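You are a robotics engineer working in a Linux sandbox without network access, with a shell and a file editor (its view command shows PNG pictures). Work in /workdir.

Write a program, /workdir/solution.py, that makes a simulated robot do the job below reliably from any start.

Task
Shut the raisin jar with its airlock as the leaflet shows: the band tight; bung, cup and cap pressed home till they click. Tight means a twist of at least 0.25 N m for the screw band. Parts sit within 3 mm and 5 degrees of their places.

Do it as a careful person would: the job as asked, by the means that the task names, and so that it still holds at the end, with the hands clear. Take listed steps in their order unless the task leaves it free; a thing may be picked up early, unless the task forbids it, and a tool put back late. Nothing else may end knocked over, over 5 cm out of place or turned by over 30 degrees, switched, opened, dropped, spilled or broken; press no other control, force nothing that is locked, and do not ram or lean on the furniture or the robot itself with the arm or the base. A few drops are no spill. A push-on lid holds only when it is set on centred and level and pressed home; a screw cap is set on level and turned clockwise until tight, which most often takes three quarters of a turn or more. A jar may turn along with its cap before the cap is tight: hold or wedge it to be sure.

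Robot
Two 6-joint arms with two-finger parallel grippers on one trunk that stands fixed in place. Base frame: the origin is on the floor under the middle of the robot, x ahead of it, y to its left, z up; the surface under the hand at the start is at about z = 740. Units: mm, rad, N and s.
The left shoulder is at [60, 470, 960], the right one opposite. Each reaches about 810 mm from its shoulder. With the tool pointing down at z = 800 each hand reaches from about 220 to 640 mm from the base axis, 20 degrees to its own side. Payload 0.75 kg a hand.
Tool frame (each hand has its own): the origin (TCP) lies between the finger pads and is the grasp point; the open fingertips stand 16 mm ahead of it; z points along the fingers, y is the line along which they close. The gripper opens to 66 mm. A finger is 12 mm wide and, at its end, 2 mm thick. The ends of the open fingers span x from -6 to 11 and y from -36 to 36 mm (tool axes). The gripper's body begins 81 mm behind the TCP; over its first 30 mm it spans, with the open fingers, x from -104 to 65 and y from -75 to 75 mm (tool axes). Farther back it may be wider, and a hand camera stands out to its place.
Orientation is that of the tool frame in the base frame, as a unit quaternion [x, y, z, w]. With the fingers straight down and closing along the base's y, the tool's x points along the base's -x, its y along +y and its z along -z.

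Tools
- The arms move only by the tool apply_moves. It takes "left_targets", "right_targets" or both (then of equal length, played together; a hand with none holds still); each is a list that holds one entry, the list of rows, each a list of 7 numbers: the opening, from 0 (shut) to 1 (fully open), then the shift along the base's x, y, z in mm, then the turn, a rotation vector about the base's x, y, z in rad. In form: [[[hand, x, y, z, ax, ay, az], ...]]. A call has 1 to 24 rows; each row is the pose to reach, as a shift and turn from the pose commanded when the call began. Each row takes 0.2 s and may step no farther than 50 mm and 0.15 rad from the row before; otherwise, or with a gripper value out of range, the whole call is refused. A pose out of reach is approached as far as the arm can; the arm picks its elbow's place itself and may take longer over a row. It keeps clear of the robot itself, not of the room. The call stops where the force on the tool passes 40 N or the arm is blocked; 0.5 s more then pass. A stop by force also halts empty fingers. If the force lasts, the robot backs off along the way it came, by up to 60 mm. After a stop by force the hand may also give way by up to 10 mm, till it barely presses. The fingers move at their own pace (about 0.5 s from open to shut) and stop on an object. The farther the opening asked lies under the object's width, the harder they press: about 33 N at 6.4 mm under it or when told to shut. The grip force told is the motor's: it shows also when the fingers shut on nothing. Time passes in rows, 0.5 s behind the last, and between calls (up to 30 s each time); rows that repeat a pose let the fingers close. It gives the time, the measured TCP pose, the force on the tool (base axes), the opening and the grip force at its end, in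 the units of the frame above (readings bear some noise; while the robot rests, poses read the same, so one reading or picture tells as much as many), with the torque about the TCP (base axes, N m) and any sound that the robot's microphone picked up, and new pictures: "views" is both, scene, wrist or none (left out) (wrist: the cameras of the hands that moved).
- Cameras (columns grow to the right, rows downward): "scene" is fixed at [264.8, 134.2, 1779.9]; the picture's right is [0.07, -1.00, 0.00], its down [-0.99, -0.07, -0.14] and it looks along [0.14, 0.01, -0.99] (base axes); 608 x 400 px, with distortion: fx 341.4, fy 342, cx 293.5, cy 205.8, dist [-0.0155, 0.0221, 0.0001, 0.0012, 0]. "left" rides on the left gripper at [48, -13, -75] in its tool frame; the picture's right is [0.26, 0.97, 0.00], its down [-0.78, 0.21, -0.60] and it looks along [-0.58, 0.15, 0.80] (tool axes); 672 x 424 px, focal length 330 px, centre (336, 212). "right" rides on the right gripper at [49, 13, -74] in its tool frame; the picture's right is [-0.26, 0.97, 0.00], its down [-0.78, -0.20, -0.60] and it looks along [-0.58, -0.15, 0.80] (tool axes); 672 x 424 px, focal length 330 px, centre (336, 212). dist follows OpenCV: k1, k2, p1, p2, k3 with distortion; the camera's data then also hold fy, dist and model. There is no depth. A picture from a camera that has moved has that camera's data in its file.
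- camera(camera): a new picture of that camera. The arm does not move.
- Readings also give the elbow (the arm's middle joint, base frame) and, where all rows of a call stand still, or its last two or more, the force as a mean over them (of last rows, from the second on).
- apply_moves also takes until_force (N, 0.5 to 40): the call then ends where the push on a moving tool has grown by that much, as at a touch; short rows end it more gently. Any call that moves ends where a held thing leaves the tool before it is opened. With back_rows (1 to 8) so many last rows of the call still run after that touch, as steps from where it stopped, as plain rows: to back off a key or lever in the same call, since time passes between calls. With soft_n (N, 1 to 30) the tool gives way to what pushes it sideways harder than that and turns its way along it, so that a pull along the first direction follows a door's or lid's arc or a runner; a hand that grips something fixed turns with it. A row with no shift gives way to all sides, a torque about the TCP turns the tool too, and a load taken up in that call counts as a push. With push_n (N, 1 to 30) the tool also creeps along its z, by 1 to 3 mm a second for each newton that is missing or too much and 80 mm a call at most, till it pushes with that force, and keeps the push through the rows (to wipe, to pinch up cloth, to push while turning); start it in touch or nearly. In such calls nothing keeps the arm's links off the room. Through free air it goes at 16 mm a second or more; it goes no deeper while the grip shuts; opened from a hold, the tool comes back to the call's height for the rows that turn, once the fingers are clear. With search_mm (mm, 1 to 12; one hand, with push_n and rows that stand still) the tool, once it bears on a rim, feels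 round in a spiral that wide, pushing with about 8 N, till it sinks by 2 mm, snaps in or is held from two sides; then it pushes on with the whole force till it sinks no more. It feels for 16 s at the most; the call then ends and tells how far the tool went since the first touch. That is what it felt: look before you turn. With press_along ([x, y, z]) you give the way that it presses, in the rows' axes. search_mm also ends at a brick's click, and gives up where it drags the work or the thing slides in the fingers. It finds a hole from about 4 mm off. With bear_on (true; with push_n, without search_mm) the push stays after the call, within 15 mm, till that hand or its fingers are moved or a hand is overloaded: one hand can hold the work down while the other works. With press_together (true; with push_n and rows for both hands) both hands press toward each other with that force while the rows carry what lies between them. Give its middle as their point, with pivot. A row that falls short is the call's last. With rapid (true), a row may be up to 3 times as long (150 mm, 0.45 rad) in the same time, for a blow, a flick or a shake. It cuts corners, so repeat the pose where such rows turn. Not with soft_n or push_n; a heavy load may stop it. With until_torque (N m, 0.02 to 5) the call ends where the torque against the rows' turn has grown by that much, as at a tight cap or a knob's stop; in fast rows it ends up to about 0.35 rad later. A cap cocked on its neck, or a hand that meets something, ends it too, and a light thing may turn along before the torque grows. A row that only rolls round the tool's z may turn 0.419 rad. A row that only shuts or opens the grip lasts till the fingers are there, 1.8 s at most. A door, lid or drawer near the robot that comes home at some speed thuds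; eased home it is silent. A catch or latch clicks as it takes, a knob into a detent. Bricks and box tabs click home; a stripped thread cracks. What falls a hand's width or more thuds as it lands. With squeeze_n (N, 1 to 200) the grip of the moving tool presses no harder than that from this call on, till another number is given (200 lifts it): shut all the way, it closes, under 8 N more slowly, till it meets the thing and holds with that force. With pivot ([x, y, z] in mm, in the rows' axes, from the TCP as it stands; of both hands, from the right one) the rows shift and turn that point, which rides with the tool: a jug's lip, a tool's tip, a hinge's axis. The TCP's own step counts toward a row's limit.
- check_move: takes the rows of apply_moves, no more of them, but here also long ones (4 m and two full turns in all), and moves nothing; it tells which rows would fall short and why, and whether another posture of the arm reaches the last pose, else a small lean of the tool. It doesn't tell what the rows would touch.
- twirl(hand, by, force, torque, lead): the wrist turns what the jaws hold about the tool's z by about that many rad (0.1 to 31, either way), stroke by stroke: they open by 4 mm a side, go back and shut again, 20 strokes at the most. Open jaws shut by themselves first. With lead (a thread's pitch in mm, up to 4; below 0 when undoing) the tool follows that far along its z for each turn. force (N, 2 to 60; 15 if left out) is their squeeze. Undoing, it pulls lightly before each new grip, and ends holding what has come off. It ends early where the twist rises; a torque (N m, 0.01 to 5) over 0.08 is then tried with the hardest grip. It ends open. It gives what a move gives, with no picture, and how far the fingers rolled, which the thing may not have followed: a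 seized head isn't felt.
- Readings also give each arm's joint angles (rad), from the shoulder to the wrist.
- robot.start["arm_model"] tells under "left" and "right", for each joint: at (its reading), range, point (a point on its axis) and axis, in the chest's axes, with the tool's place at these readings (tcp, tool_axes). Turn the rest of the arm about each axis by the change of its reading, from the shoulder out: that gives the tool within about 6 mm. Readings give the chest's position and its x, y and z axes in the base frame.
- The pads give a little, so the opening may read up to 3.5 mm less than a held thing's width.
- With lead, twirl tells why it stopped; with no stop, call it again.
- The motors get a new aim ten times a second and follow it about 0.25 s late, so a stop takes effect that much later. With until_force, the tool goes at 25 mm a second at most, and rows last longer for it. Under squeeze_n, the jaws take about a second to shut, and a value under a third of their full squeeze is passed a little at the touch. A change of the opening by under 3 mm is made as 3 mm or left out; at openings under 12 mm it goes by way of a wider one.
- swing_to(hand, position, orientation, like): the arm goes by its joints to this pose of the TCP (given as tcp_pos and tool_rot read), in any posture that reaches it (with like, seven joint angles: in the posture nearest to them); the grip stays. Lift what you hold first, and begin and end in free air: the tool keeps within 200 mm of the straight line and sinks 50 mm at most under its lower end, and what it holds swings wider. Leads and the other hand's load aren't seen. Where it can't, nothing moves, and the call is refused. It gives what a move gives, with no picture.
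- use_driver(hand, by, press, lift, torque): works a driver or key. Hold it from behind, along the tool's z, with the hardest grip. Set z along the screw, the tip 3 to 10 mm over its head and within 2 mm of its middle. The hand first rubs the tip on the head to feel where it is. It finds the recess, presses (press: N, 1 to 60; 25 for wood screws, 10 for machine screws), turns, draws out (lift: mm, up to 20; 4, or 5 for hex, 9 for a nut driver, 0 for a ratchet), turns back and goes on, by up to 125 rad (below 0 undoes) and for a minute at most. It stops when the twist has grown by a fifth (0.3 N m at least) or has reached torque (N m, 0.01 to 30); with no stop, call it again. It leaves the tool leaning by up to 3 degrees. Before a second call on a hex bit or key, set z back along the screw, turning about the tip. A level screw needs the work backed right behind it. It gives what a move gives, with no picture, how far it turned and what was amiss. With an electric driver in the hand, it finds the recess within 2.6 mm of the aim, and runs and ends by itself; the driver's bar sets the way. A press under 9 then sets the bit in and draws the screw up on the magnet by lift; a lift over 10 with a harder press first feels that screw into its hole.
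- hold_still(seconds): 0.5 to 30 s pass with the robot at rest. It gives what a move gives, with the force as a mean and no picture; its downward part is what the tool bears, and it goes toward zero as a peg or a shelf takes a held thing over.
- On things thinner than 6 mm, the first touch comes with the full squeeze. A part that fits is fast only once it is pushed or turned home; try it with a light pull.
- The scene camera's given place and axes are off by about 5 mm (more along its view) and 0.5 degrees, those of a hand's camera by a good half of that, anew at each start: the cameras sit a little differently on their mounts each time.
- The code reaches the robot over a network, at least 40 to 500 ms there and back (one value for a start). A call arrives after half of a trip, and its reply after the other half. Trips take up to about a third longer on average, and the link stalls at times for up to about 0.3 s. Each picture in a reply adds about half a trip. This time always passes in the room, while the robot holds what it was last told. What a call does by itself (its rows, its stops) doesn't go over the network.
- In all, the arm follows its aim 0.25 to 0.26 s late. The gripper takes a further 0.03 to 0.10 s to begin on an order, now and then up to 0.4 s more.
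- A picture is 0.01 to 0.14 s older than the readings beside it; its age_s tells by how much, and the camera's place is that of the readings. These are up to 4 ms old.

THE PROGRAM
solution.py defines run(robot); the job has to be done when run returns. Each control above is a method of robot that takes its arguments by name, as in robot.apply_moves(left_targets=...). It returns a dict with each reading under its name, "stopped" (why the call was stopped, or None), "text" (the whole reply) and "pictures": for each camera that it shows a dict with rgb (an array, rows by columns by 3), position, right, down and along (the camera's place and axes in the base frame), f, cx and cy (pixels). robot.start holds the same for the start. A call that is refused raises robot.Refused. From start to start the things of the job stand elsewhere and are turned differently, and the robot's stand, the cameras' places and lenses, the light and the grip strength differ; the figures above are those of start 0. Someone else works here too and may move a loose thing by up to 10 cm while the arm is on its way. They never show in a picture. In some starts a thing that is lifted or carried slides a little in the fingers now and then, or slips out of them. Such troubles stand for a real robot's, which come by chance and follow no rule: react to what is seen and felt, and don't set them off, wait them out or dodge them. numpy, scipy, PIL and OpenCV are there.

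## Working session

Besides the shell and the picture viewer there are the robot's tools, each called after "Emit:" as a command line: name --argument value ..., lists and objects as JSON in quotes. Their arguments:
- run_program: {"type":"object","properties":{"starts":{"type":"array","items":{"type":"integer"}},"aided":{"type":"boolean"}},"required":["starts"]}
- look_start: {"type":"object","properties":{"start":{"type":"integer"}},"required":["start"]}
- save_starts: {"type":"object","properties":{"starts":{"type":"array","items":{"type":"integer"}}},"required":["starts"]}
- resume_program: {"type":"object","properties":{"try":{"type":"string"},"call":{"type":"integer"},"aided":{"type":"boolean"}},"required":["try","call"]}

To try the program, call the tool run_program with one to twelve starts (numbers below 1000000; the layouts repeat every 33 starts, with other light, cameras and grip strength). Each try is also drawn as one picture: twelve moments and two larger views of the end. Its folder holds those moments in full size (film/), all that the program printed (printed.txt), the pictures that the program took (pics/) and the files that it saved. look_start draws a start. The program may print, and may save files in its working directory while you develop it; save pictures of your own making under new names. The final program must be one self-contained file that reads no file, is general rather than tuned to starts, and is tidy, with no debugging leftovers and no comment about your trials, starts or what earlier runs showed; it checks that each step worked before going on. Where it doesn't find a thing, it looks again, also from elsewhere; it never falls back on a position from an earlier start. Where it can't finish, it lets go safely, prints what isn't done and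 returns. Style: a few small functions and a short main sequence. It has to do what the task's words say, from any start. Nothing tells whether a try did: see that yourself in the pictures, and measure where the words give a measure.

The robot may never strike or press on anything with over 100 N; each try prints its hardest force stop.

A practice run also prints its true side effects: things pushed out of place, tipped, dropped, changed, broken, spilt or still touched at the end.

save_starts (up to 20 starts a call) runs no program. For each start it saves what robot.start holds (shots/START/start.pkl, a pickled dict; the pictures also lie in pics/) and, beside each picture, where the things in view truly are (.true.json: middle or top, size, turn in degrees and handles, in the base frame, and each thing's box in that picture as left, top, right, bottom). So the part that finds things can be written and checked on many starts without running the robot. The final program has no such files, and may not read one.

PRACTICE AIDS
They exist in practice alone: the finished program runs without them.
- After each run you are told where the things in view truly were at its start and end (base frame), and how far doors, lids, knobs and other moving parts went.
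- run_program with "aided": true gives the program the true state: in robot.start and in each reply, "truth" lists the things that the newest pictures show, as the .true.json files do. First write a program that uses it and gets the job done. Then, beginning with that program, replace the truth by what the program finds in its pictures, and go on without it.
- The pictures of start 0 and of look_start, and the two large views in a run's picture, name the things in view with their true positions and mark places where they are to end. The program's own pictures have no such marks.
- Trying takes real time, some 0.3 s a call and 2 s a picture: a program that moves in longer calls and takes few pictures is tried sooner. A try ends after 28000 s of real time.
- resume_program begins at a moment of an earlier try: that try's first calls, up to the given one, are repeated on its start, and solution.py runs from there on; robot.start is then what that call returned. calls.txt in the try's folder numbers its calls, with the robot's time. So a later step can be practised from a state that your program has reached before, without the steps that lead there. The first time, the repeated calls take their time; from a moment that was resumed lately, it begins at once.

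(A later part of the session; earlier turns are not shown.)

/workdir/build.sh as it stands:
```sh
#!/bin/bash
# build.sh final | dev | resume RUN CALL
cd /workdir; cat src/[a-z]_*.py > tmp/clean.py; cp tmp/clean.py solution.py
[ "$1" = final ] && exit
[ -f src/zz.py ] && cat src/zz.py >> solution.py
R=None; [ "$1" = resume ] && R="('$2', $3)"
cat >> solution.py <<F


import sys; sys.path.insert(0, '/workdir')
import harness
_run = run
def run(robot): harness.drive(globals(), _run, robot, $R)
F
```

```bash
cd /workdir && cat src/j_steps.py
```

```text
def blocked(bench, site):
    """The parts that could not be taken in their turn if the jar stood at this site."""
    return {name for i, name in enumerate(ENTER) if name not in bench.mounted and not any(grasps(bench.supposing(list(ENTER)[:i], jar=site), name))}


def jar_site(bench):
    """Where the jar should stand, for a hand to work on it from straight above and get at every part: (place, grasp, parts in the way)."""
    jar, parts = bench.things['jar'].pos, set(bench.loose()) - {'jar'}
    places = np.vstack([jar, table_grid((260, 620), (-320, 320), 20)])
    cost, in_way, near = .012 * np.linalg.norm(places - jar, axis=1) + 3., {}, np.min([distance(s, places) for s in SHOULDER], 0)
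    cost += 100 * ((bench.room(places, PARTS) < 55) | (near > 530)) + .015 * abs(near - 480)
    for name in parts:
        at, radius = centre(name, bench.things[name]), PARTS[name].radius
        in_way[name] = (from_line(at, jar, places) < radius + 52) | (np.linalg.norm(places - at, axis=1) < radius + 66)
        lean = np.min([np.maximum(distance(s, places) - 540, distance(s, at) - 585) for s in SHOULDER], 0)
        cost += in_way[name] * (100 if name == 'block' else 2.5) + (name != 'block') * np.clip(lean / 100, 0, 2) ** 2 / 2
        in_way[name][0] = False
    cost[0] = 0 if near[0] < 555 else 100
    holds, fixed, best = list(kinds(grasps(bench, 'jar'))), {n for n in parts - {'block'} if not any(grasps(bench, n))}, (100,)
    for i in np.argsort(cost)[:40]:
        if cost[i] >= best[0]:
            break
        grasp = hold_for(bench, 'jar', places[i], holds)
        lane = {name for name in parts if in_way[name][i]}
        if (grasp or i == 0) and not lane & fixed:
            stuck = blocked(bench, places[i]) - lane
            best = min(best, (cost[i] + 2.5 * len(stuck) + 15 * len(stuck & fixed), i, grasp, sorted(lane | stuck - fixed)))
    if len(best) == 1:
        raise Setback('the jar cannot be brought into reach')
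    return places[best[1]], best[2] if best[1] else None, best[3]


def bring_jar(bench):
    """Move the jar and the parts round it, as far as need be."""
    site, grasp, in_way = jar_site(bench)
    if in_way:
        set_aside(bench, in_way[0], site)
    elif grasp:
        slide(bench, 'jar', grasp, site)
    else:
        bench.site = site


AT_FIRST = [((14, 14, 7), .04), ((22, 22, 14), .05)]


def see_held(hand, view, slack):
    """The held part's pose. It can slide and turn between the fingers, by about `slack` mm or more."""
    name, held = hand.held
    bounds = [((s, .25 * s + .6, s), (.02 + .005 * s, .015 + .014 * s, .025)) for s in (1, 4, 9) if s >= slack]
    pose = fit_wider(view, part_shape(name), hand.world(held), bounds, max(.3, .8 * held.quality), hand.rot)
    if pose.quality < .13:
        raise Setback(f'the {name} has shifted in the fingers')
    hand.held, view.solids = (name, hand.local(pose)), [(PARTS[name].tubes, pose)]
    return pose


def see_both(bench, hand, jar, first=False):
    """The held part and the jar by it, from one picture."""
    view, bounds = hand.look(), [((8, 8, 6), .02) if 'seal' in bench.mounted else ((12, 12, 9), .03)]
    pose, jar = see_held(hand, view, 4 if first else 1), fit_wider(view, jar_shape(bench.mounted), jar, AT_FIRST if first else bounds, .3)
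    if jar.quality < (.19 if first else .14):
        raise Setback('the jar is not where it was')
    return pose, jar


def beside(bench, hand, R):
    """Hold the part beside the jar's mouth, in line with its axis, and see where the jar stands."""
    name, top, jar = hand.held[0], top_of(bench.mounted), bench.things['jar']
    for look, clear in enumerate((28, 14, 14)):
        held = hand.held[1]
        R = between(R @ held.axis, jar.axis) @ R
        asides = [-30 * unit(R[:, 2] * [1, 1, 0])] if name == 'cup' else [R[:, 1] * (aside * hand.mirror + held.pos[1]) for aside in (52, -52)]
        target = max(jar.pos + (top + clear) * jar.axis + asides, key=lambda target: min(.42, ik(hand.side, target - R @ held.pos, R)[2]))
        if look:
            hand.settle(target - R @ held.pos, R, 2, 1)
        else:
            p, R = hand.told(target - R @ held.pos, R)
            carry(bench, hand, p, R)
            jar = hand.expect(jar)
        pose, jar = see_both(bench, hand, jar, not look)
        hand.learn(jar, bench.things['jar'], 115, 5, .008)
        if np.linalg.norm(np.cross(pose.axis, jar.axis)) < .022:
            break
    return jar, R


ENTER = dict(weight=92, seal=112, disc=115, band=112, bung=127, cup=132, bell=189, cap=200)
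PLAY = dict(weight=12, seal=16, disc=12, band=9, bung=5, cup=6, bell=8, cap=4)


def insert(bench, hand, R):
    """Bring the held part over the jar, line it up by sight and lower it into its seat."""
    name, above = hand.held[0], top_of(bench.mounted) + 8
    for each in bench.hands:
        each.clicked = False
    jar, R = beside(bench, hand, R)
    for attempt in range(12):
        aside = rz(2.4 * attempt)[:, 0] * .55 * max(0, attempt - 1) ** .5
        for look in range(4):
            R = between(R @ hand.held[1].axis, jar.axis) @ R
            hand.settle(jar.pos + above * jar.axis + aside - R @ hand.held[1].pos, R, .7, 3)
            pose, jar = see_both(bench, hand, jar)
            error = jar.pos + ENTER[name] * jar.axis + aside - pose.pos
            if np.linalg.norm(np.cross(error, jar.axis)) < 1:
                break
        hand.advance(error - jar.axis * (name != 'bell') * 7)
        if hand.clicked:
            return
        pose, jar = see_both(bench, hand, jar)
        if (pose.pos - jar.pos) @ jar.axis - ENTER[name] < PLAY[name]:
            return
        hand.shift(hand.up * 25)
    raise Setback(f'the {name} does not go in')


def press(hand, forces):
    """Push straight down, harder each time, till something snaps in."""
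    (p, R), start, before = hand.aim, hand.pos, hand.clicked
    for force in forces:
        here = p + hand.up * ((hand.pos - start) @ hand.up)
        hand.follow([hand.pressing(here, R, -force * hand.up)], step=2.5)
        if hand.clicked and not before:
            break
    hand.follow([(p + hand.up * ((hand.pos - start) @ hand.up + 7), R)], step=5)


def way_to_jar(bench, name):
    """A grasp by which a part can be taken and stood upright on the jar, and the tool's turn there; or None."""
    seat, posts = bench.things['jar'].pos + UP * (ENTER[name] + 15 * (name == 'weight')), bench.posts('jar')
    for grasp in kinds(grasps(bench, name)):
        if grasp.grip is not BY_STEM and grasp.held.axis[0] > dict(cup=0, bell=-.3, cap=-.3).get(name, -.55):
            upright, far = between(grasp.rot @ grasp.held.axis, UP) @ grasp.rot, seat + 12 * rz(bearing(grasp.hand.side, seat))[:, 0]
            R = best_spin(grasp.hand, grasp.held, upright, far, grasp.grip.release, posts + [*(far - seat)[:2], 0, 0], 50)
            if R is not None:
                return grasp, R


def put_on(bench, hand, R):
    name = hand.held[0]
    insert(bench, hand, R)
    if name == 'band':
        press(hand, (10,))
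    let_go(hand)
    bench.mounted.append(name)


def mount(bench, name):
    """Take a part from the table and put it in its place on the jar."""
    way = not fallen(name, bench.things[name]) and way_to_jar(bench, name)
    if not way:
        return set_aside(bench, name, bench.things['jar'].pos)
    pick(bench, name, way[0])
    put_on(bench, way[0].hand, way[1])


def look_down(bench, name, roll=0.):
    """See the jar's topmost part from straight above, the fingers open: the part's pose and the tool's turn."""
    hand, part, known = bench.screwer, PARTS[name], bench.things['jar']
    over, R = raised(hand.side, *hand.told(known.pos + (top_of(bench.mounted) + 46) * UP, tool_rot(bearing(hand.side, known.pos)) @ rz(roll)))
    hand.jaws(JAWS)
    if np.linalg.norm(hand.pos - over) > 60:
        travel(hand, over, R, bench.posts())
    hand.follow(sweep(hand.side, hand.aim, (over + UP * 15, R)))
    hand.settle(over, R, 3, 1)
    view, jar, bounds = bench.look(hand), hand.expect(known), [((14, 14, 7), .06), ((12, 12, 5), .16), ((22, 22, 10), .05)]
    if name in ('weight', 'cup', 'bell', 'cap'):
        jar, bounds = fit_wider(view, jar_shape(bench.mounted), jar, AT_FIRST, .3), [(2, .02), (5, .08)]
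    pose = fit_wider(view, part_shape(name), Pose(jar.pos + part.seat * jar.axis, jar.axis), bounds, .44 if name in ('seal', 'disc', 'cap') else .33)
    if pose.quality < .2 or not shows(view, name, pose):
        bench.doubt(name)
        raise Setback(f'the {name} is not to be seen on the jar')
    bench.things['jar'] = Pose(centre(name, hand.expect(pose, -1)))
    return pose, R


def see_seated(bench, name):
    """Make sure that a part which only has to lie in its place does so."""
    look_down(bench, name)
    return True


def reseat(bench, name, pose, R):
    """Lift a part that lies askew on the jar by its high side, and put it in again."""
    hand, grip = bench.screwer, GRIPS[name]
    pose, R = look_down(bench, name, max(np.linspace(-2.6, 2.6, 14), key=lambda roll: hand.mirror * (R @ rz(roll))[:, 1] @ (pose.axis - hand.up)))
    hand.jaws(grip.opening)
    take(bench, name, Grasp(hand, grip, R, None), pose, R, 20 * hand.up)
    bench.mounted.remove(name)
    put_on(bench, hand, R)


def true_up(bench, name):
    """Centre the seal or the disc by shutting the fingers round it and the jar's neck, which is as wide, from two sides."""
    hand = bench.screwer
    pose, R = look_down(bench, name)
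    for _ in range(2):
        reach_for(bench, hand, name, Grip(110 - PARTS[name].seat, point=(0, 0, 14)), pose, R, 26 * hand.up)
        for roll in (0, 1.57):
            hand.follow([(hand.aim[0], R @ rz(roll))])
            hand.jaws(0, squeeze_n=12)
            hand.jaws(JAWS)
        hand.shift(hand.up * 45)
        pose, R = look_down(bench, name)
        if np.linalg.norm(np.cross(pose.axis, hand.up)) < .045:
            return True
    reseat(bench, name, pose, R)


def stroke(hand):
    """Turn the gripped band clockwise, pressing the jar on the table: how far it went, and whether it is tight."""
    (p, R), start = hand.aim, hand.pos
    p1, R1 = hand.pressing(p, R, -21 * hand.up)
    hand.follow([(p1, R1)], step=3)
    for turned in np.arange(1, 10) * .6:
        hand.follow([(p1 - hand.up * .6 * turned, R1 @ rz(turned))])
        sunk, twist = (start - hand.pos) @ hand.up, hand.twist
        if twist > .42 or sunk > 10:
            break
    hand.follow([(p + hand.up * (7 - sunk), R @ rz(turned - .03))], step=5)
    return turned, twist > .42 and sunk < 13


def screw(bench, name):
    """Turn the band till it is tight, and still is when gripped anew."""
    hand = bench.screwer
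    for attempt in range(14):
        band, R = look_down(bench, name, -2.7 + .1 * (attempt % 3))
        hand.learn(band, bench.things['jar'], 0, 1000, .008)
        reach_for(bench, hand, name, GRIPS[name]._replace(height=12), band, between(-R[:, 2], hand.up) @ R, 24 * hand.up)
        shut_on(hand, name, GRIPS[name])
        turned, tight = stroke(hand)
        hand.jaws(JAWS)
        hand.shift(hand.up * 55)
        if tight and turned < 1:
            return True
    raise Setback('the band does not get tight')


def press_home(bench, name):
    """Press the topmost part down with the fingertips till it clicks."""
    hand, top = bench.screwer, PARTS[name].tubes[-1][3]
    pose, R = look_down(bench, name)
    hand.jaws(dict(bung=14, cup=16, cap=18)[name], squeeze_n=200)
    reach_for(bench, hand, name, Grip(top + 4, point=(2.6, 0, 16)), pose, R, 6 * hand.up)
    lower(hand, 14)
    press(hand, (8, 13, 18) if bench.clicked else (8, 13, 18, 22, 26, 29, 32))
    hand.shift(hand.up * 40)
    if not bench.clicked:
        raise Setback(f'the {name} does not click')
    return True


def look_around(bench, name):
    """Look for a thing with the hands' cameras, from two places each."""
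    for hand in bench.hands:
        for x, heading in ((300, .5), (470, 1.4)):
            travel(hand, np.array([x, -230. * hand.mirror, 1010]), tool_rot(heading * hand.mirror), bench.posts())
            for width in 0, JAWS:
                hand.jaws(width)
                bench.notice(bench.look(hand), name, bench.things[name].quality)
        bench.park()


def found(bench, name):
    if bench.things[name].quality < .25 or len(bench.misses[name]) > 1:
        look_around(bench, name)
    return bench.things[name].quality > .17 / (1 + bench.doubted.count(name))


def clear_away(bench):
    """Put back what a setback has left in a hand, and take the hands out of the way."""
    for hand in bench.hands:
        if hand.held and not holds(hand, hand.grasp.grip):
            name, held = hand.held
            hand.held, bench.things[name] = None, resting(name, centre(name, hand.expect(hand.world(held), -1)), UP)
            bench.upset.add(name)
            if name != 'jar' and np.linalg.norm(centre(name, bench.things[name]) - bench.things['jar'].pos) < 35:
                bench.mounted.append(name)
        elif hand.held and hand.held[0] in ('jar', 'block'):
            lower(hand, 50)
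            let_go(hand)
        elif hand.held:
            put_down(bench, hand, hand.grasp.rot, bench.things[hand.held[0]].pos)
        if not hand.opening:
            hand.jaws(hand.width + 10)
    bench.park()
    return True


def get_ready(bench):
    for hand in bench.hands:
        for roll in (0, .4, -.4):
            hand.swing(hand.rest[0], hand.rest[1] @ rz(roll))
            if hand.calibrate():
                break
    return True


FINISH = dict(weight=see_seated, seal=true_up, disc=true_up, band=screw, bung=press_home, cup=press_home, bell=see_seated, cap=press_home)


def work_on(bench, name):
    """Look at the table and do the next thing that this part needs. True when it is on the jar and fast."""
    clear_away(bench)
    bench.survey()
    if not found(bench, 'jar'):
        raise Setback('the jar is not to be found')
    if name in bench.mounted:
        return FINISH[name](bench, name)
    if 'band' not in bench.mounted and (bench.site is None or np.linalg.norm(bench.site - bench.things['jar'].pos) > 30):
        bring_jar(bench)
    elif found(bench, name):
        mount(bench, name)
    else:
        bench.mounted.append(name)
        raise Setback(f'the {name} is not on the table')
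    bench.tried = []


def persist(step, bench, *names):
    """Repeat a step till it is done, or has gone wrong too often."""
    setbacks = 0
    for _ in range(24):
        try:
            if step(bench, *names):
                return True
        except (Setback, bench.robot.Refused) as why:
            print(why)
            setbacks += 1
            if setbacks > 7:
                break
    return False


def run(robot):
    bench, undone = Bench(robot), list(FINISH)
    persist(get_ready, bench)
    while undone and persist(work_on, bench, undone[0]):
        undone.pop(0)
    persist(clear_away, bench)
    if undone:
        print('Not done:', ', '.join(undone))
```

```bash
cd /workdir && ./build.sh dev && cat harness.py | head -90 && cat sm.py
```

```text
"""dev only: records every call, replays a record, logs the solution's functions"""
import pickle, os, sys, time, traceback, numpy as np, cv2
from vis import NAME
np.set_printoptions(precision=1, suppress=True, linewidth=220)
class Done(BaseException): pass
def pack(r):
    r = dict(r); r['pictures'] = {k: dict(p, rgb=cv2.imencode('.png', p['rgb'], [cv2.IMWRITE_PNG_COMPRESSION, 1])[1]) for k, p in (r.get('pictures') or {}).items()}; return r
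def unpack(r):
    r = dict(r); r['pictures'] = {k: dict(p, rgb=cv2.imdecode(p['rgb'], 1)) for k, p in r['pictures'].items()}; return r
def load(path):
    out = []
    with open(path, 'rb') as f:
        while True:
            try: out.append(pickle.load(f))
            except Exception: return out
class Proxy:
    def __init__(s, robot, tape=None, upto=0, strict=True):
        s.robot, s.n, s.tape, s.upto, s.T, s.strict = robot, 0, tape, upto, {}, strict
        s.Refused = robot.Refused if robot else type('Refused', (Exception,), {})
        s.start = unpack(tape[0][2]) if tape else robot.start
        s.resumed = robot and not tape and 'left' not in (s.start.get('pictures') or {})
        if s.resumed:
            pics = {k: robot.camera(camera=k) for k in ('left', 'right', 'scene')}; s.start = robot.hold_still(seconds=.5)
            s.start['pictures'] = {k: r['pictures'][k] for k, r in pics.items()}; s.start['truth'] = [t for r in pics.values() for t in r.get('truth') or []]
        s.fits = open('fits.pkl' if robot else '/workdir/tmp/fits.pkl', 'wb')
        s.rec = open('tape.pkl', 'wb') if robot else None; s.out = open('out.txt', 'w') if robot else open('/workdir/tmp/out.txt', 'w'); s.keep('start', {}, s.start)
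    def keep(s, name, k, r):
        if s.rec: pickle.dump((name, k, pack(r)), s.rec); s.rec.flush()
        for t in r.get('truth') or []: s.T[t['name']] = t
    def say(s, *a): print(f'[{s.n}]', *a, file=s.out, flush=True)
    def tr(s, n):
        t = s.T.get(NAME[n]); return f"<{n} {t['centre'][0]:.0f},{t['centre'][1]:.0f} z{t['foot_top_z'][0]:.0f}-{t['foot_top_z'][1]:.0f} yaw{t['yaw']:.0f} tilt{t['tilt']}>" if t else ''
    def __getattr__(s, name):
        def call(**k):
            s.n += 1
            if s.tape and s.n <= s.upto:
                if s.n >= len(s.tape): raise Done
                n0, k0, r = s.tape[s.n]; r = unpack(r)
                if n0 != name or k0.keys() != k.keys(): s.say('DIVERGED', n0, name); raise Done
                for key in k:
                    if 'targets' in key and (np.shape(k0[key]) != np.shape(k[key]) or abs(np.array(k0[key]) - k[key]).max() > .3): s.say('differs')
            elif s.robot is None: raise Done
            else: r = getattr(s.robot, name)(**k)
            s.keep(name, k, r); return r
        return call
def watch(G, P):
    say = P.say; G['VIEWS'] = []
    def wrap(owner, name, after=None, before=None):
        f = owner[name] if isinstance(owner, dict) else getattr(owner, name)
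        def g(*a, **k):
            if before: before(*a, **k)
            r = f(*a, **k)
            if after: after(r, *a, **k)
            return r
        owner.__setitem__(name, g) if isinstance(owner, dict) else setattr(owner, name, g)
    def named(shape):
        for n, p in G['PARTS'].items():
            if p.tubes and list(shape.tubes) == list(p.tubes): return n
        return 'jar'
    def fitted(r, view, shape, guess, reach, *a, **k):
        n = named(shape); top = 118 * (n == 'jar'); at = lambda p: p.pos + top * p.axis
        say(f'  fit {n} r{np.max(reach)}', at(r), 'd', at(r) - at(guess), 'ax', np.degrees(r.axis[:2]) if r.axis[2] > .9 else r.axis.round(2).tolist(), f'q{r.quality:.2f}', P.tr(n))
        new = G.get('LAST') is not view; G['LAST'] = view; png = lambda im: cv2.imencode('.png', im, [cv2.IMWRITE_PNG_COMPRESSION, 1])[1]
        pickle.dump(dict(call=P.n, name=n, who=sys._getframe(2 + (sys._getframe(2).f_code.co_name == 'fit_wider')).f_code.co_name, first=sys._getframe(2).f_locals.get('first'), caller=sys._getframe(3).f_code.co_name, shape=tuple(shape), guess=tuple(guess), args=(reach, *a), pose=tuple(r), solids=[(t, tuple(p)) for t, p in view.solids], truth=P.T.get(NAME[n]),
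                         view=new and dict(rgb=png(view.rgb), open=png(view.open), eye=view.eye, axes=view.axes, f=view.f, mid=view.mid)), P.fits); P.fits.flush()
    def played(r, arm, poses, **how):
        extra = {k: v for k, v in r.items() if not k.startswith(('left', 'right', 'chest')) and k not in ('time_s', 'text', 'stopped', 'truth', 'pictures', 'stops so far')}
        who = sys._getframe(2).f_code.co_name; who2 = sys._getframe(3).f_code.co_name
        if how or r['stopped'] or extra or who2 in ('press', 'screw', 'stroke'):
            say(f"  {who}/{who2} t{r['time_s']}", arm.pos, 'aim', arm.aim[0], 'F', r[arm.side + '_force'], 'T', r[arm.side + '_torque'], f"w{arm.width} q5 {r[arm.side + '_joint angles'][-1]:.2f}", how or '', (r['stopped'] or '')[:90], extra or '')
    def settled(r, arm, p, R, *a, **k): say("  settle err", arm.pos - p, f"{np.degrees(np.linalg.norm(G['rotvec'](arm.rot @ R.T))):.1f}deg")
    def surveyed(r, b, *a):
        say('survey', ' '.join(f"{n}:{p.quality:.2f}" + (f"({np.linalg.norm(G['centre'](n, p)[:2] - P.T[NAME[n]]['centre'][:2]):.0f})" if NAME[n] in P.T else '') for n, p in b.things.items() if n not in b.mounted), *[P.tr(n) for n in ['jar'] + b.mounted[-2:]])
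    wrap(G, 'fit', fitted); wrap(G['Arm'], 'play', played); wrap(G['Arm'], 'settle', settled); wrap(G['Bench'], 'survey', surveyed)
    wrap(G['Hand'], 'calibrate', lambda r, h: say('calibrate', h.side, r, h.askew))
    wrap(G, 'pick', None, lambda b, n, g: say('PICK', n, g.grip.height, g.hand.side, 'q', np.round(G['ik'](g.hand.side, G['grip_at'](g.hand, g.grip, b.things[n], g.rot), g.rot), 2).tolist(), f'tilt {np.degrees(np.arccos(-g.rot[2, 2])):.0f} yz {np.degrees(g.rot[2, 1]):.0f} skew {np.degrees(g.rot[:, 1] @ b.things[n].axis):.0f}'))
    wrap(G, 'jar_site', lambda r, b: say('site', b.things['jar'].pos, '->', r[0], r[1] and r[1].hand.side, r[2]))
    def both(r, b, h, j, *a):
        if a: return
        pose, jar = r; n = h.held[0]; d = G['between'](jar.axis, G['UP']) @ (pose.pos + (G['PARTS'][n].tubes[-1][3] / 2) * pose.axis - jar.pos); t, tj = P.T.get(NAME[n]), P.T.get(NAME['jar'])
        e = np.array(t['centre']) - tj['centre'] + [0, 0, 59] if t and tj else d * np.nan
        say(f'  BOTH {n} rel', d, 'true', e, 'err', G['rz'](-G['bearing'](h.side, h.pos)) @ (d - e), f"tilt {np.degrees(np.linalg.norm(np.cross(pose.axis, jar.axis))):.1f}/{t and t['tilt']} q {pose.quality:.2f} {jar.quality:.2f} z {h.pos[2]:.1f}")
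    wrap(G, 'see_both', both)
    wrap(G['Arm'], 'advance', lambda r, h, by, *a: say(f'  ADV {sys._getframe(2).f_code.co_name} by', by, f'left {r:.1f}', 'at', h.pos))
    wrap(G, 'pick', lambda r, b, n, g: say('  held', g.hand.held[1].pos, np.degrees(g.hand.held[1].axis), g.hand.width))
    for f in ('insert', 'beside', 'screw', 'set_aside', 'press', 'let_go', 'stroke', 'true_up', 'press_home', 'see_seated', 'look_around', 'reseat'):
        if f in G: wrap(G, f, lambda r, *a, f=f, **k: f in ('press', 'screw', 'stroke') and say(f, '->', a[0].clicked if f == 'press' else r), lambda *a, f=f, **k: say(f.upper(), *[x for x in a if isinstance(x, str)]))
    def preload(r, b, robot):
        jar = np.array(P.T[NAME['jar']]['centre']); on = [n for n in ('weight', 'seal', 'disc', 'band', 'bung', 'cup', 'bell', 'cap') if NAME[n] not in P.T or P.T[NAME[n]]['centre'][2] > 825]
        b.mounted = on; b.things['jar'] = G['Pose'](np.r_[jar[:2], 740])
"""sm.py RUNPREFIX : one line per try"""
import sys,glob,re
SEAT=dict(weight=832,seal=852,disc=855,band=846,bung=867,cup=871,bell=913,cap=938)
for f in sum((sorted(glob.glob(f'runs/{a}*/out.txt')) for a in sys.argv[1:]),[]):
    L=open(f).read().splitlines(); end=L[-1]; P={m[0]:tuple(map(float,m[1:])) for m in re.findall(r'<(\w+) (-?\d+),(-?\d+) z(-?\d+)-(-?\d+) yaw-?\d+ tilt(\d+)>',end)}
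    bad=[f"{n}({P[n][2]:.0f},t{P[n][4]:.0f})" if n in P else n for n,z in SEAT.items() if n not in P or abs(P[n][2]-z)>1.5 or P[n][4]>4]
    t=[m for l in L for m in re.findall(r' t(\d+)\.\d',l)]
    print(f[5:-8],'OK' if not bad else 'BAD '+' '.join(bad[:3]),f"t{t[-1] if t else ''}",'snaps',sum('snap' in l for l in L),'strokes',sum('stroke ->' in l for l in L),'|',' ; '.join(re.sub(r'\] SETBACK (the |stopped in row \d+ )?',' ',l)[1:48] for l in L if 'SETBACK' in l or 'Error' in l)[:330])
```

Emit:
run_program --starts '[61,64,67,72,75,84,89,92]' --aided true

```text
start 61: the program ran to its end; ended at 1844 s after 928 calls; force stops 0; side effects: none; picture: runs/035_start61/film.png
truly, at the start (base frame, mm): raisin jar middle [466.0, -51.0, 799.0], turned -153.0 degrees; stoneware weight middle [320.0, 147.0, 752.0], turned -91.0 degrees; jar seal middle [289.0, -30.0, 745.0], turned 8.0 degrees; lid disc middle [545.0, 67.0, 750.0], turned 57.0 degrees; airlock bell middle [642.0, 88.0, 755.0], turned 72.0 degrees; screw band middle [309.0, -162.0, 750.0], turned -111.0 degrees; bored bung middle [446.0, 99.0, 749.0], turned -110.0 degrees; airlock cup middle [358.0, 18.0, 756.0], turned 92.0 degrees; vent cap middle [413.0, -207.0, 746.0], turned 25.0 degrees; dried starter pack middle [335.0, 275.0, 748.0], turned -4.0 degrees; salt pack middle [445.0, 275.0, 748.0], turned 5.0 degrees; malt tin middle [545.0, 280.0, 748.0], turned -90.0 degrees; brown mailer right inner wall middle [401.0, 379.0, 741.0], turned to -0.0 degrees (shut 90.0, open 0.0); brown mailer right wall top middle [401.0, 412.0, 741.0], turned to -0.0 degrees (shut 90.0, open 0.0); airlock block middle [540.0, -170.0, 750.0], turned -90.0 degrees; brown mailer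 right outer wall middle [401.0, 446.0, 741.0], turned to -0.0 degrees (shut 90.0, open 0.0)
truly, at the end (base frame, mm): raisin jar middle [332.0, 62.0, 799.0], turned 178.0 degrees; lid disc middle [332.0, 62.0, 866.0], turned 13.0 degrees; airlock bell middle [331.0, 63.0, 928.0], turned -4.0 degrees; screw band middle [332.0, 62.0, 857.0], turned 64.0 degrees; bored bung middle [332.0, 62.0, 876.0], turned -177.0 degrees; airlock cup middle [332.0, 62.0, 909.0], turned 165.0 degrees; vent cap middle [413.0, -207.0, 746.0], turned 25.0 degrees; brown mailer front wall middle [319.0, 570.0, 741.0], turned to 0.0 degrees (shut 90.0, open 0.0); brown mailer middle [401.0, 570.0, 741.0], turned -90.0 degrees; brown mailer right front ear middle [320.0, 458.0, 741.0], turned to -0.0 degrees (shut 90.0, open 0.0); brown mailer right outer wall middle [401.0, 446.0, 741.0], turned to -0.0 degrees (shut 90.0, open 0.0); mill deck middle [490.0, -593.0, 758.0], turned -90.0 degrees; brown mailer right wall top middle [401.0, 412.0, 741.0], turned to -0.0 degrees (shut 90.0, open 0.0); brown mailer back wall middle [483.0, 570.0, 741.0], turned to -0.0 degrees (shut 90.0, open 0.0); deck rest middle [490.0, -593.0, 746.0], turned -90.0 degrees; brown mailer right inner wall middle [401.0, 379.0, 741.0], turned to -0.0 degrees (shut 90.0, open 0.0)
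truly, parts that move: brown mailer right inner wall turns from 90 (shut) to 0 (open) degrees: -0 at the start, -0 to -0 on the way, -0 at the end; brown mailer right wall top turns from 90 (shut) to 0 (open) degrees: -0 at the start, -0 to -0 on the way, -0 at the end; brown mailer right outer wall turns from 90 (shut) to 0 (open) degrees: -0 at the start, -0 to -0 on the way, -0 at the end; brown mailer front wall turns from 90 (shut) to 0 (open) degrees: 0 at the start, 0 to 0 on the way, 0 at the end; brown mailer right front ear turns from 90 (shut) to 0 (open) degrees: -0 at the start, -0 to -0 on the way, -0 at the end; brown mailer back wall turns from 90 (shut) to 0 (open) degrees: -0 at the start, -0 to -0 on the way, -0 at the end; brown mailer left front ear turns from 90 (shut) to 0 (open) degrees: -0 at the start, -0 to -0 on the way, -0 at the end; brown mailer left outer wall turns from 90 (shut) to 0 (open) degrees: -0 at the start, -0 to -0 on the way, -0 at the end
the bell is not to be seen on the jar
the bell is not to be seen on the jar
the bell is not where it seemed to be
the bell is not where it seemed to be
the bell lies another way
the bell cannot be reached
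the bell cannot be reached
the bell cannot be reached
Not done: bell, cap

start 64: the program ran to its end; ended at 1342 s after 788 calls; force stops 0; side effects: none; picture: runs/035_start64/film.png
truly, at the start (base frame, mm): raisin jar middle [601.0, 272.0, 799.0], turned 153.0 degrees; stoneware weight middle [542.0, 47.0, 752.0], turned 125.0 degrees; jar seal middle [665.0, 144.0, 745.0], turned -81.0 degrees; lid disc middle [435.0, 190.0, 750.0], turned -55.0 degrees; airlock bell middle [489.0, -121.0, 755.0], turned -60.0 degrees; screw band middle [426.0, -82.0, 750.0], turned -90.0 degrees; bored bung middle [540.0, 126.0, 749.0], turned -136.0 degrees; airlock cup middle [673.0, -64.0, 756.0], turned 135.0 degrees; vent cap middle [430.0, 26.0, 746.0], turned 111.0 degrees; airlock block middle [590.0, -70.0, 750.0], turned -90.0 degrees; dried starter pack middle [385.0, 375.0, 748.0], turned -4.0 degrees
truly, at the end (base frame, mm): raisin jar middle [479.0, 294.0, 799.0], turned 80.0 degrees; lid disc middle [479.0, 293.0, 866.0], turned -105.0 degrees; screw band middle [479.0, 294.0, 857.0], turned 62.0 degrees; bored bung middle [479.0, 293.0, 876.0], turned -139.0 degrees; airlock cup middle [479.0, 293.0, 909.0], turned 89.0 degrees; vent cap middle [479.0, 293.0, 944.0], turned 126.0 degrees; brown mailer right outer wall middle [451.0, 546.0, 741.0], turned to -0.0 degrees (shut 90.0, open 0.0); brown mailer right wall top middle [451.0, 512.0, 741.0], turned to -0.0 degrees (shut 90.0, open 0.0); brown mailer right inner wall middle [451.0, 479.0, 741.0], turned to -0.0 degrees (shut 90.0, open 0.0); dried starter pack middle [385.0, 375.0, 748.0], turned -4.0 degrees; mill deck middle [540.0, -492.0, 758.0], turned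 -90.0 degrees; brown mailer right back ear middle [531.0, 558.0, 741.0], turned to 0.0 degrees (shut 90.0, open 0.0); salt pack middle [495.0, 375.0, 748.0], turned 5.0 degrees; brown mailer right lid wing middle [613.0, 566.0, 741.0], turned to 0.0 degrees (shut 90.0, open 0.0); brown mailer lid middle [613.0, 670.0, 741.0], turned to -0.0 degrees (shut 90.0, open 0.0); notched side panel middle [664.0, -502.0, 783.0], turned -90.0 degrees
truly, parts that move: brown mailer right front ear turns from 90 (shut) to 0 (open) degrees: -0 at the start, -0 to -0 on the way, -0 at the end; brown mailer front wall turns from 90 (shut) to 0 (open) degrees: 0 at the start, 0 to 0 on the way, 0 at the end; brown mailer right outer wall turns from 90 (shut) to 0 (open) degrees: -0 at the start, -0 to -0 on the way, -0 at the end; brown mailer right wall top turns from 90 (shut) to 0 (open) degrees: -0 at the start, -0 to -0 on the way, -0 at the end; brown mailer right inner wall turns from 90 (shut) to 0 (open) degrees: -0 at the start, -0 to -0 on the way, -0 at the end; brown mailer right back ear turns from 90 (shut) to 0 (open) degrees: 0 at the start, 0 to 0 on the way, 0 at the end; brown mailer right lid wing turns from 90 (shut) to 0 (open) degrees: 0 at the start, 0 to 0 on the way, 0 at the end; brown mailer tuck flap turns from 90 (shut) to 0 (open) degrees: -0 at the start, -0 to -0 on the way, -0 at the end
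stopped in row 5 (left hand): the held thing left the tool

start 67: the program ran to its end; ended at 1385 s after 710 calls; force stops 0; side effects: none; picture: runs/035_start67/film.png
truly, at the start (base frame, mm): raisin jar middle [585.0, 163.0, 799.0], turned 63.0 degrees; stoneware weight middle [478.0, 309.0, 752.0], turned 176.0 degrees; jar seal middle [434.0, 157.0, 745.0], turned 51.0 degrees; lid disc middle [505.0, 49.0, 750.0], turned -147.0 degrees; airlock bell middle [413.0, -129.0, 755.0], turned 106.0 degrees; screw band middle [309.0, 139.0, 750.0], turned 61.0 degrees; bored bung middle [299.0, -39.0, 749.0], turned -37.0 degrees; airlock cup middle [562.0, -126.0, 756.0], turned -179.0 degrees; vent cap middle [379.0, 36.0, 746.0], turned -100.0 degrees; airlock block middle [540.0, -70.0, 750.0], turned -90.0 degrees; dried starter pack middle [335.0, 375.0, 748.0], turned -4.0 degrees
truly, at the end (base frame, mm): raisin jar middle [388.0, 146.0, 799.0], turned -14.0 degrees; lid disc middle [389.0, 146.0, 866.0], turned 139.0 degrees; screw band middle [388.0, 146.0, 857.0], turned -22.0 degrees; bored bung middle [389.0, 146.0, 876.0], turned -20.0 degrees; airlock cup middle [389.0, 146.0, 909.0], turned -153.0 degrees; vent cap middle [389.0, 146.0, 944.0], turned -9.0 degrees; brown mailer right front ear middle [320.0, 558.0, 741.0], turned to -0.0 degrees (shut 90.0, open 0.0); brown mailer right outer wall middle [401.0, 546.0, 741.0], turned to -0.0 degrees (shut 90.0, open 0.0); brown mailer right wall top middle [401.0, 512.0, 741.0], turned to -0.0 degrees (shut 90.0, open 0.0); brown mailer front wall middle [319.0, 670.0, 741.0], turned to 0.0 degrees (shut 90.0, open 0.0); brown mailer right inner wall middle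 [401.0, 479.0, 741.0], turned to -0.0 degrees (shut 90.0, open 0.0); brown mailer middle [401.0, 670.0, 741.0], turned -90.0 degrees; dried starter pack middle [335.0, 375.0, 748.0], turned -4.0 degrees; brown mailer right back ear middle [482.0, 558.0, 741.0], turned to 0.0 degrees (shut 90.0, open 0.0); mill deck middle [490.0, -493.0, 758.0], turned -90.0 degrees; brown mailer back wall middle [483.0, 670.0, 741.0], turned to -0.0 degrees (shut 90.0, open 0.0)
truly, parts that move: brown mailer right front ear turns from 90 (shut) to 0 (open) degrees: -0 at the start, -0 to -0 on the way, -0 at the end; brown mailer right outer wall turns from 90 (shut) to 0 (open) degrees: -0 at the start, -0 to -0 on the way, -0 at the end; brown mailer right wall top turns from 90 (shut) to 0 (open) degrees: -0 at the start, -0 to -0 on the way, -0 at the end; brown mailer front wall turns from 90 (shut) to 0 (open) degrees: 0 at the start, 0 to 0 on the way, 0 at the end; brown mailer right inner wall turns from 90 (shut) to 0 (open) degrees: -0 at the start, -0 to -0 on the way, -0 at the end; brown mailer right back ear turns from 90 (shut) to 0 (open) degrees: 0 at the start, 0 to 0 on the way, 0 at the end; brown mailer back wall turns from 90 (shut) to 0 (open) degrees: -0 at the start, -0 to -0 on the way, -0 at the end

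start 72: the program ran to its end; ended at 336 s after 204 calls; force stops 0; side effects: none; picture: runs/035_start72/film.png
truly, at the start (base frame, mm): raisin jar middle [485.0, 119.0, 799.0], turned -158.0 degrees; stoneware weight middle [404.0, 302.0, 752.0], turned 63.0 degrees; jar seal middle [485.0, 245.0, 745.0], turned -38.0 degrees; lid disc middle [601.0, 131.0, 750.0], turned -8.0 degrees; airlock bell middle [341.0, -88.0, 755.0], turned 160.0 degrees; screw band middle [423.0, -131.0, 750.0], turned 96.0 degrees; bored bung middle [414.0, 200.0, 749.0], turned -176.0 degrees; airlock cup middle [561.0, 17.0, 756.0], turned -28.0 degrees; vent cap middle [340.0, 58.0, 746.0], turned 57.0 degrees; airlock block middle [590.0, -70.0, 750.0], turned -90.0 degrees; dried starter pack middle [385.0, 375.0, 748.0], turned -4.0 degrees; salt pack middle [495.0, 375.0, 748.0], turned 5.0 degrees; brown mailer right inner wall middle [451.0, 479.0, 741.0], turned to -0.0 degrees (shut 90.0, open 0.0); brown mailer right wall top middle [451.0, 512.0, 741.0], turned to -0.0 degrees (shut 90.0, open 0.0); malt tin middle [595.0, 380.0, 748.0], turned -90.0 degrees
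truly, at the end (base frame, mm): raisin jar middle [485.0, 119.0, 799.0], turned -158.0 degrees; jar seal middle [485.0, 245.0, 745.0], turned -38.0 degrees; lid disc middle [601.0, 131.0, 750.0], turned -8.0 degrees; airlock bell middle [341.0, -88.0, 755.0], turned 160.0 degrees; screw band middle [423.0, -131.0, 750.0], turned 96.0 degrees; bored bung middle [414.0, 200.0, 749.0], turned -176.0 degrees; airlock cup middle [561.0, 17.0, 756.0], turned -28.0 degrees; brown mailer right inner wall middle [451.0, 479.0, 741.0], turned to -0.0 degrees (shut 90.0, open 0.0); mill deck middle [540.0, -492.0, 758.0], turned -90.0 degrees; deck rest middle [540.0, -492.0, 746.0], turned -90.0 degrees; brown mailer right lid wing middle [613.0, 566.0, 741.0], turned to 0.0 degrees (shut 90.0, open 0.0); notched side panel middle [664.0, -502.0, 783.0], turned -90.0 degrees
truly, parts that move: brown mailer right inner wall turns from 90 (shut) to 0 (open) degrees: -0 at the start, -0 to -0 on the way, -0 at the end; brown mailer right wall top turns from 90 (shut) to 0 (open) degrees: -0 at the start, -0 to -0 on the way, -0 at the end; brown mailer right front ear turns from 90 (shut) to 0 (open) degrees: -0 at the start, -0 to -0 on the way, -0 at the end; brown mailer front wall turns from 90 (shut) to 0 (open) degrees: 0 at the start, 0 to 0 on the way, 0 at the end; brown mailer right outer wall turns from 90 (shut) to 0 (open) degrees: -0 at the start, -0 to -0 on the way, -0 at the end; brown mailer right back ear turns from 90 (shut) to 0 (open) degrees: 0 at the start, 0 to 0 on the way, 0 at the end; brown mailer left front ear turns from 90 (shut) to 0 (open) degrees: -0 at the start, -0 to -0 on the way, -0 at the end; brown mailer right lid wing turns from 90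 (shut) to 0 (open) degrees: 0 at the start, 0 to 0 on the way, 0 at the end
the jar cannot be brought into reach
the jar cannot be brought into reach
the jar cannot be brought into reach
the jar cannot be brought into reach
the jar cannot be brought into reach
the jar cannot be brought into reach
the jar cannot be brought into reach
the jar cannot be brought into reach
Not done: weight, seal, disc, band, bung, cup, bell, cap

start 75: the program ran to its end; ended at 1037 s after 536 calls; force stops 0; side effects: none; picture: runs/035_start75/film.png
truly, at the start (base frame, mm): raisin jar middle [436.0, -159.0, 799.0], turned 73.0 degrees; stoneware weight middle [495.0, -33.0, 752.0], turned -13.0 degrees; jar seal middle [300.0, 8.0, 745.0], turned -87.0 degrees; lid disc middle [548.0, -103.0, 750.0], turned 2.0 degrees; airlock bell middle [375.0, -334.0, 755.0], turned 55.0 degrees; screw band middle [337.0, -167.0, 750.0], turned -175.0 degrees; bored bung middle [555.0, -242.0, 749.0], turned 54.0 degrees; airlock cup middle [487.0, 58.0, 756.0], turned -18.0 degrees; vent cap middle [237.0, -89.0, 746.0], turned 64.0 degrees; dried starter pack middle [285.0, 175.0, 748.0], turned -4.0 degrees; airlock block middle [490.0, -270.0, 750.0], turned -90.0 degrees; salt pack middle [395.0, 175.0, 748.0], turned 5.0 degrees; malt tin middle [495.0, 180.0, 748.0], turned -90.0 degrees; brown mailer right inner wall middle [351.0, 279.0, 741.0], turned to -0.0 degrees (shut 90.0, open 0.0); brown mailer right wall top middle [351.0, 312.0, 741.0], turned to -0.0 degrees (shut 90.0, open 0.0)
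truly, at the end (base frame, mm): raisin jar middle [427.0, -162.0, 799.0], turned 34.0 degrees; lid disc middle [427.0, -162.0, 866.0], turned -101.0 degrees; screw band middle [427.0, -162.0, 857.0], turned -59.0 degrees; bored bung middle [427.0, -162.0, 877.0], turned 65.0 degrees; airlock cup middle [427.0, -162.0, 910.0], turned 140.0 degrees; vent cap middle [427.0, -162.0, 945.0], turned -91.0 degrees; brown mailer left outer wall middle [351.0, 594.0, 741.0], turned to -0.0 degrees (shut 90.0, open 0.0); brown mailer front wall middle [269.0, 470.0, 741.0], turned to 0.0 degrees (shut 90.0, open 0.0); brown mailer middle [351.0, 470.0, 741.0], turned -90.0 degrees; brown mailer left back ear middle [432.0, 582.0, 741.0], turned to 0.0 degrees (shut 90.0, open 0.0); brown mailer back wall middle [433.0, 470.0, 741.0], turned to -0.0 degrees (shut 90.0, open 0.0); mill deck middle [440.0, -693.0, 758.0], turned -90.0 degrees; deck rest middle [440.0, -693.0, 746.0], turned -90.0 degrees; brown mailer right front ear middle [270.0, 358.0, 741.0], turned to -0.0 degrees (shut 90.0, open 0.0); brown mailer left lid wing middle [513.0, 574.0, 741.0], turned to 0.0 degrees (shut 90.0, open 0.0); brown mailer right outer wall middle [351.0, 346.0, 741.0], turned to -0.0 degrees (shut 90.0, open 0.0)
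truly, parts that move: brown mailer right inner wall turns from 90 (shut) to 0 (open) degrees: -0 at the start, -0 to -0 on the way, -0 at the end; brown mailer right wall top turns from 90 (shut) to 0 (open) degrees: -0 at the start, -0 to -0 on the way, -0 at the end; brown mailer left outer wall turns from 90 (shut) to 0 (open) degrees: -0 at the start, -0 to -0 on the way, -0 at the end; brown mailer front wall turns from 90 (shut) to 0 (open) degrees: 0 at the start, 0 to 0 on the way, 0 at the end; brown mailer left back ear turns from 90 (shut) to 0 (open) degrees: 0 at the start, 0 to 0 on the way, 0 at the end; brown mailer back wall turns from 90 (shut) to 0 (open) degrees: -0 at the start, -0 to -0 on the way, -0 at the end; brown mailer right front ear turns from 90 (shut) to 0 (open) degrees: -0 at the start, -0 to -0 on the way, -0 at the end; brown mailer left wall top turns from 90 (shut) to 0 (open) degrees: -0 at the start, -0 to -0 on the way, -0 at the end
the fingers met something by the weight

start 84: the program ran to its end; ended at 917 s after 584 calls; force stops 0; side effects: none; picture: runs/035_start84/film.png
truly, at the start (base frame, mm): raisin jar middle [463.0, 98.0, 799.0], turned -129.0 degrees; stoneware weight middle [338.0, 91.0, 752.0], turned 166.0 degrees; jar seal middle [313.0, 6.0, 745.0], turned -75.0 degrees; lid disc middle [575.0, 12.0, 750.0], turned 136.0 degrees; airlock bell middle [335.0, -95.0, 755.0], turned -41.0 degrees; screw band middle [431.0, -60.0, 750.0], turned -28.0 degrees; bored bung middle [287.0, -84.0, 749.0], turned 176.0 degrees; airlock cup middle [560.0, -179.0, 756.0], turned -5.0 degrees; vent cap middle [340.0, 182.0, 746.0], turned -55.0 degrees; airlock block middle [540.0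, -120.0, 750.0], turned -90.0 degrees; dried starter pack middle [335.0, 325.0, 748.0], turned -4.0 degrees; salt pack middle [445.0, 325.0, 748.0], turned 5.0 degrees; brown mailer right inner wall middle [401.0, 429.0, 741.0], turned to -0.0 degrees (shut 90.0, open 0.0); malt tin middle [545.0, 330.0, 748.0], turned -90.0 degrees
truly, at the end (base frame, mm): raisin jar middle [409.0, 139.0, 799.0], turned -146.0 degrees; lid disc middle [409.0, 140.0, 866.0], turned 120.0 degrees; screw band middle [409.0, 139.0, 857.0], turned 161.0 degrees; bored bung middle [409.0, 140.0, 876.0], turned 167.0 degrees; airlock cup middle [409.0, 140.0, 909.0], turned 154.0 degrees; vent cap middle [409.0, 140.0, 944.0], turned -174.0 degrees; brown mailer right front ear middle [320.0, 508.0, 741.0], turned to -0.0 degrees (shut 90.0, open 0.0); brown mailer front wall middle [319.0, 620.0, 741.0], turned to 0.0 degrees (shut 90.0, open 0.0); brown mailer middle [401.0, 620.0, 741.0], turned -90.0 degrees; brown mailer right outer wall middle [401.0, 496.0, 741.0], turned to -0.0 degrees (shut 90.0, open 0.0); brown mailer right wall top middle [401.0, 462.0, 741.0], turned to -0.0 degrees (shut 90.0, open 0.0); brown mailer right inner wall middle [401.0, 429.0, 741.0], turned to -0.0 degrees (shut 90.0, open 0.0); mill deck middle [490.0, -542.0, 758.0], turned -90.0 degrees; brown mailer left front ear middle [320.0, 733.0, 741.0], turned to -0.0 degrees (shut 90.0, open 0.0); brown mailer right back ear middle [481.0, 508.0, 741.0], turned to 0.0 degrees (shut 90.0, open 0.0); brown mailer back wall middle [483.0, 620.0, 741.0], turned to -0.0 degrees (shut 90.0, open 0.0)
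truly, parts that move: brown mailer right inner wall turns from 90 (shut) to 0 (open) degrees: -0 at the start, -0 to -0 on the way, -0 at the end; brown mailer right front ear turns from 90 (shut) to 0 (open) degrees: -0 at the start, -0 to -0 on the way, -0 at the end; brown mailer front wall turns from 90 (shut) to 0 (open) degrees: 0 at the start, 0 to 0 on the way, 0 at the end; brown mailer right outer wall turns from 90 (shut) to 0 (open) degrees: -0 at the start, -0 to -0 on the way, -0 at the end; brown mailer right wall top turns from 90 (shut) to 0 (open) degrees: -0 at the start, -0 to -0 on the way, -0 at the end; brown mailer left front ear turns from 90 (shut) to 0 (open) degrees: -0 at the start, -0 to -0 on the way, -0 at the end; brown mailer right back ear turns from 90 (shut) to 0 (open) degrees: 0 at the start, 0 to 0 on the way, 0 at the end; brown mailer back wall turns from 90 (shut) to 0 (open) degrees: -0 at the start, -0 to -0 on the way, -0 at the end

start 89: the program ran to its end; ended at 1486 s after 782 calls; force stops 0; side effects: none; picture: runs/035_start89/film.png
truly, at the start (base frame, mm): raisin jar middle [553.0, -89.0, 799.0], turned -106.0 degrees; stoneware weight middle [378.0, -226.0, 752.0], turned 15.0 degrees; jar seal middle [506.0, 38.0, 745.0], turned -67.0 degrees; lid disc middle [593.0, 25.0, 750.0], turned 174.0 degrees; airlock bell middle [446.0, -227.0, 755.0], turned 57.0 degrees; screw band middle [454.0, -329.0, 750.0], turned 88.0 degrees; bored bung middle [353.0, -10.0, 749.0], turned -28.0 degrees; airlock cup middle [601.0, -225.0, 756.0], turned 50.0 degrees; vent cap middle [377.0, -313.0, 746.0], turned 167.0 degrees; dried starter pack middle [385.0, 175.0, 748.0], turned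 -4.0 degrees; salt pack middle [495.0, 175.0, 748.0], turned 5.0 degrees; brown mailer right inner wall middle [451.0, 279.0, 741.0], turned to -0.0 degrees (shut 90.0, open 0.0); airlock block middle [590.0, -270.0, 750.0], turned -90.0 degrees; malt tin middle [595.0, 180.0, 748.0], turned -90.0 degrees; brown mailer right wall top middle [451.0, 312.0, 741.0], turned to -0.0 degrees (shut 90.0, open 0.0); brown mailer right front ear middle [370.0, 358.0, 741.0], turned to -0.0 degrees (shut 90.0, open 0.0)
truly, at the end (base frame, mm): raisin jar middle [410.0, -167.0, 799.0], turned 128.0 degrees; lid disc middle [410.0, -167.0, 866.0], turned 47.0 degrees; screw band middle [410.0, -167.0, 857.0], turned 109.0 degrees; bored bung middle [410.0, -167.0, 876.0], turned -43.0 degrees; airlock cup middle [410.0, -167.0, 909.0], turned -164.0 degrees; vent cap middle [410.0, -167.0, 944.0], turned 94.0 degrees; brown mailer left front ear middle [370.0, 582.0, 741.0], turned to -0.0 degrees (shut 90.0, open 0.0); brown mailer front wall middle [369.0, 470.0, 741.0], turned to 0.0 degrees (shut 90.0, open 0.0); brown mailer left outer wall middle [451.0, 594.0, 741.0], turned to -0.0 degrees (shut 90.0, open 0.0); brown mailer left wall top middle [451.0, 628.0, 741.0], turned to -0.0 degrees (shut 90.0, open 0.0); brown mailer left inner wall middle [451.0, 661.0, 741.0], turned to -0.0 degrees (shut 90.0, open 0.0); brown mailer middle [451.0, 470.0, 741.0], turned -90.0 degrees; brown mailer right front ear middle [370.0, 358.0, 741.0], turned to -0.0 degrees (shut 90.0, open 0.0); brown mailer left back ear middle [532.0, 582.0, 741.0], turned to 0.0 degrees (shut 90.0, open 0.0); mill deck middle [540.0, -693.0, 758.0], turned -90.0 degrees; brown mailer back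 wall middle [533.0, 470.0, 741.0], turned to -0.0 degrees (shut 90.0, open 0.0)
truly, parts that move: brown mailer right inner wall turns from 90 (shut) to 0 (open) degrees: -0 at the start, -0 to -0 on the way, -0 at the end; brown mailer right wall top turns from 90 (shut) to 0 (open) degrees: -0 at the start, -0 to -0 on the way, -0 at the end; brown mailer right front ear turns from 90 (shut) to 0 (open) degrees: -0 at the start, -0 to -0 on the way, -0 at the end; brown mailer left front ear turns from 90 (shut) to 0 (open) degrees: -0 at the start, -0 to -0 on the way, -0 at the end; brown mailer front wall turns from 90 (shut) to 0 (open) degrees: 0 at the start, 0 to 0 on the way, 0 at the end; brown mailer left outer wall turns from 90 (shut) to 0 (open) degrees: -0 at the start, -0 to -0 on the way, -0 at the end; brown mailer left wall top turns from 90 (shut) to 0 (open) degrees: -0 at the start, -0 to -0 on the way, -0 at the end; brown mailer left inner wall turns from 90 (shut) to 0 (open) degrees: -0 at the start, -0 to -0 on the way, -0 at the end
stopped in row 5 (right hand): the held thing left the tool
stopped in row 4 (right hand): the held thing left the tool

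start 92: the program ran to its end; ended at 1004 s after 645 calls; force stops 0; side effects: none; picture: runs/035_start92/film.png
truly, at the start (base frame, mm): raisin jar middle [513.0, 140.0, 799.0], turned 93.0 degrees; stoneware weight middle [318.0, 183.0, 752.0], turned 69.0 degrees; jar seal middle [370.0, 4.0, 745.0], turned 80.0 degrees; lid disc middle [343.0, 286.0, 750.0], turned 93.0 degrees; airlock bell middle [563.0, -12.0, 755.0], turned -28.0 degrees; screw band middle [514.0, 247.0, 750.0], turned 105.0 degrees; bored bung middle [274.0, -31.0, 749.0], turned -28.0 degrees; airlock cup middle [633.0, 25.0, 756.0], turned -143.0 degrees; vent cap middle [312.0, -108.0, 746.0], turned 95.0 degrees; airlock block middle [540.0, -70.0, 750.0], turned -90.0 degrees; dried starter pack middle [335.0, 375.0, 748.0], turned -4.0 degrees; salt pack middle [445.0, 375.0, 748.0], turned 5.0 degrees; malt tin middle [545.0, 380.0, 748.0], turned -90.0 degrees; brown mailer right inner wall middle [401.0, 479.0, 741.0], turned to -0.0 degrees (shut 90.0, open 0.0)
truly, at the end (base frame, mm): raisin jar middle [422.0, 143.0, 799.0], turned 79.0 degrees; lid disc middle [422.0, 143.0, 866.0], turned 53.0 degrees; screw band middle [422.0, 143.0, 857.0], turned -121.0 degrees; bored bung middle [422.0, 143.0, 876.0], turned -29.0 degrees; airlock cup middle [422.0, 143.0, 909.0], turned -121.0 degrees; vent cap middle [422.0, 143.0, 944.0], turned 138.0 degrees; brown mailer right front ear middle [320.0, 558.0, 741.0], turned to -0.0 degrees (shut 90.0, open 0.0); brown mailer right outer wall middle [401.0, 546.0, 741.0], turned to -0.0 degrees (shut 90.0, open 0.0); brown mailer right wall top middle [401.0, 512.0, 741.0], turned to -0.0 degrees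 (shut 90.0, open 0.0); brown mailer front wall middle [319.0, 670.0, 741.0], turned to 0.0 degrees (shut 90.0, open 0.0); brown mailer right inner wall middle [401.0, 479.0, 741.0], turned to -0.0 degrees (shut 90.0, open 0.0); brown mailer middle [401.0, 670.0, 741.0], turned -90.0 degrees; mill deck middle [490.0, -493.0, 758.0], turned -90.0 degrees; dried starter pack middle [335.0, 375.0, 748.0], turned -4.0 degrees; brown mailer right back ear middle [482.0, 558.0, 741.0], turned to 0.0 degrees (shut 90.0, open 0.0); brown mailer back wall middle [483.0, 670.0, 741.0], turned to -0.0 degrees (shut 90.0, open 0.0)
truly, parts that move: brown mailer right inner wall turns from 90 (shut) to 0 (open) degrees: -0 at the start, -0 to -0 on the way, -0 at the end; brown mailer right front ear turns from 90 (shut) to 0 (open) degrees: -0 at the start, -0 to -0 on the way, -0 at the end; brown mailer right outer wall turns from 90 (shut) to 0 (open) degrees: -0 at the start, -0 to -0 on the way, -0 at the end; brown mailer right wall top turns from 90 (shut) to 0 (open) degrees: -0 at the start, -0 to -0 on the way, -0 at the end; brown mailer front wall turns from 90 (shut) to 0 (open) degrees: 0 at the start, 0 to 0 on the way, 0 at the end; brown mailer right back ear turns from 90 (shut) to 0 (open) degrees: 0 at the start, 0 to 0 on the way, 0 at the end; brown mailer right lid wing turns from 90 (shut) to 0 (open) degrees: 0 at the start, 0 to 0 on the way, 0 at the end; brown mailer back wall turns from 90 (shut) to 0 (open) degrees: -0 at the start, -0 to -0 on the way, -0 at the end
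the jar is not where it seemed to be
```

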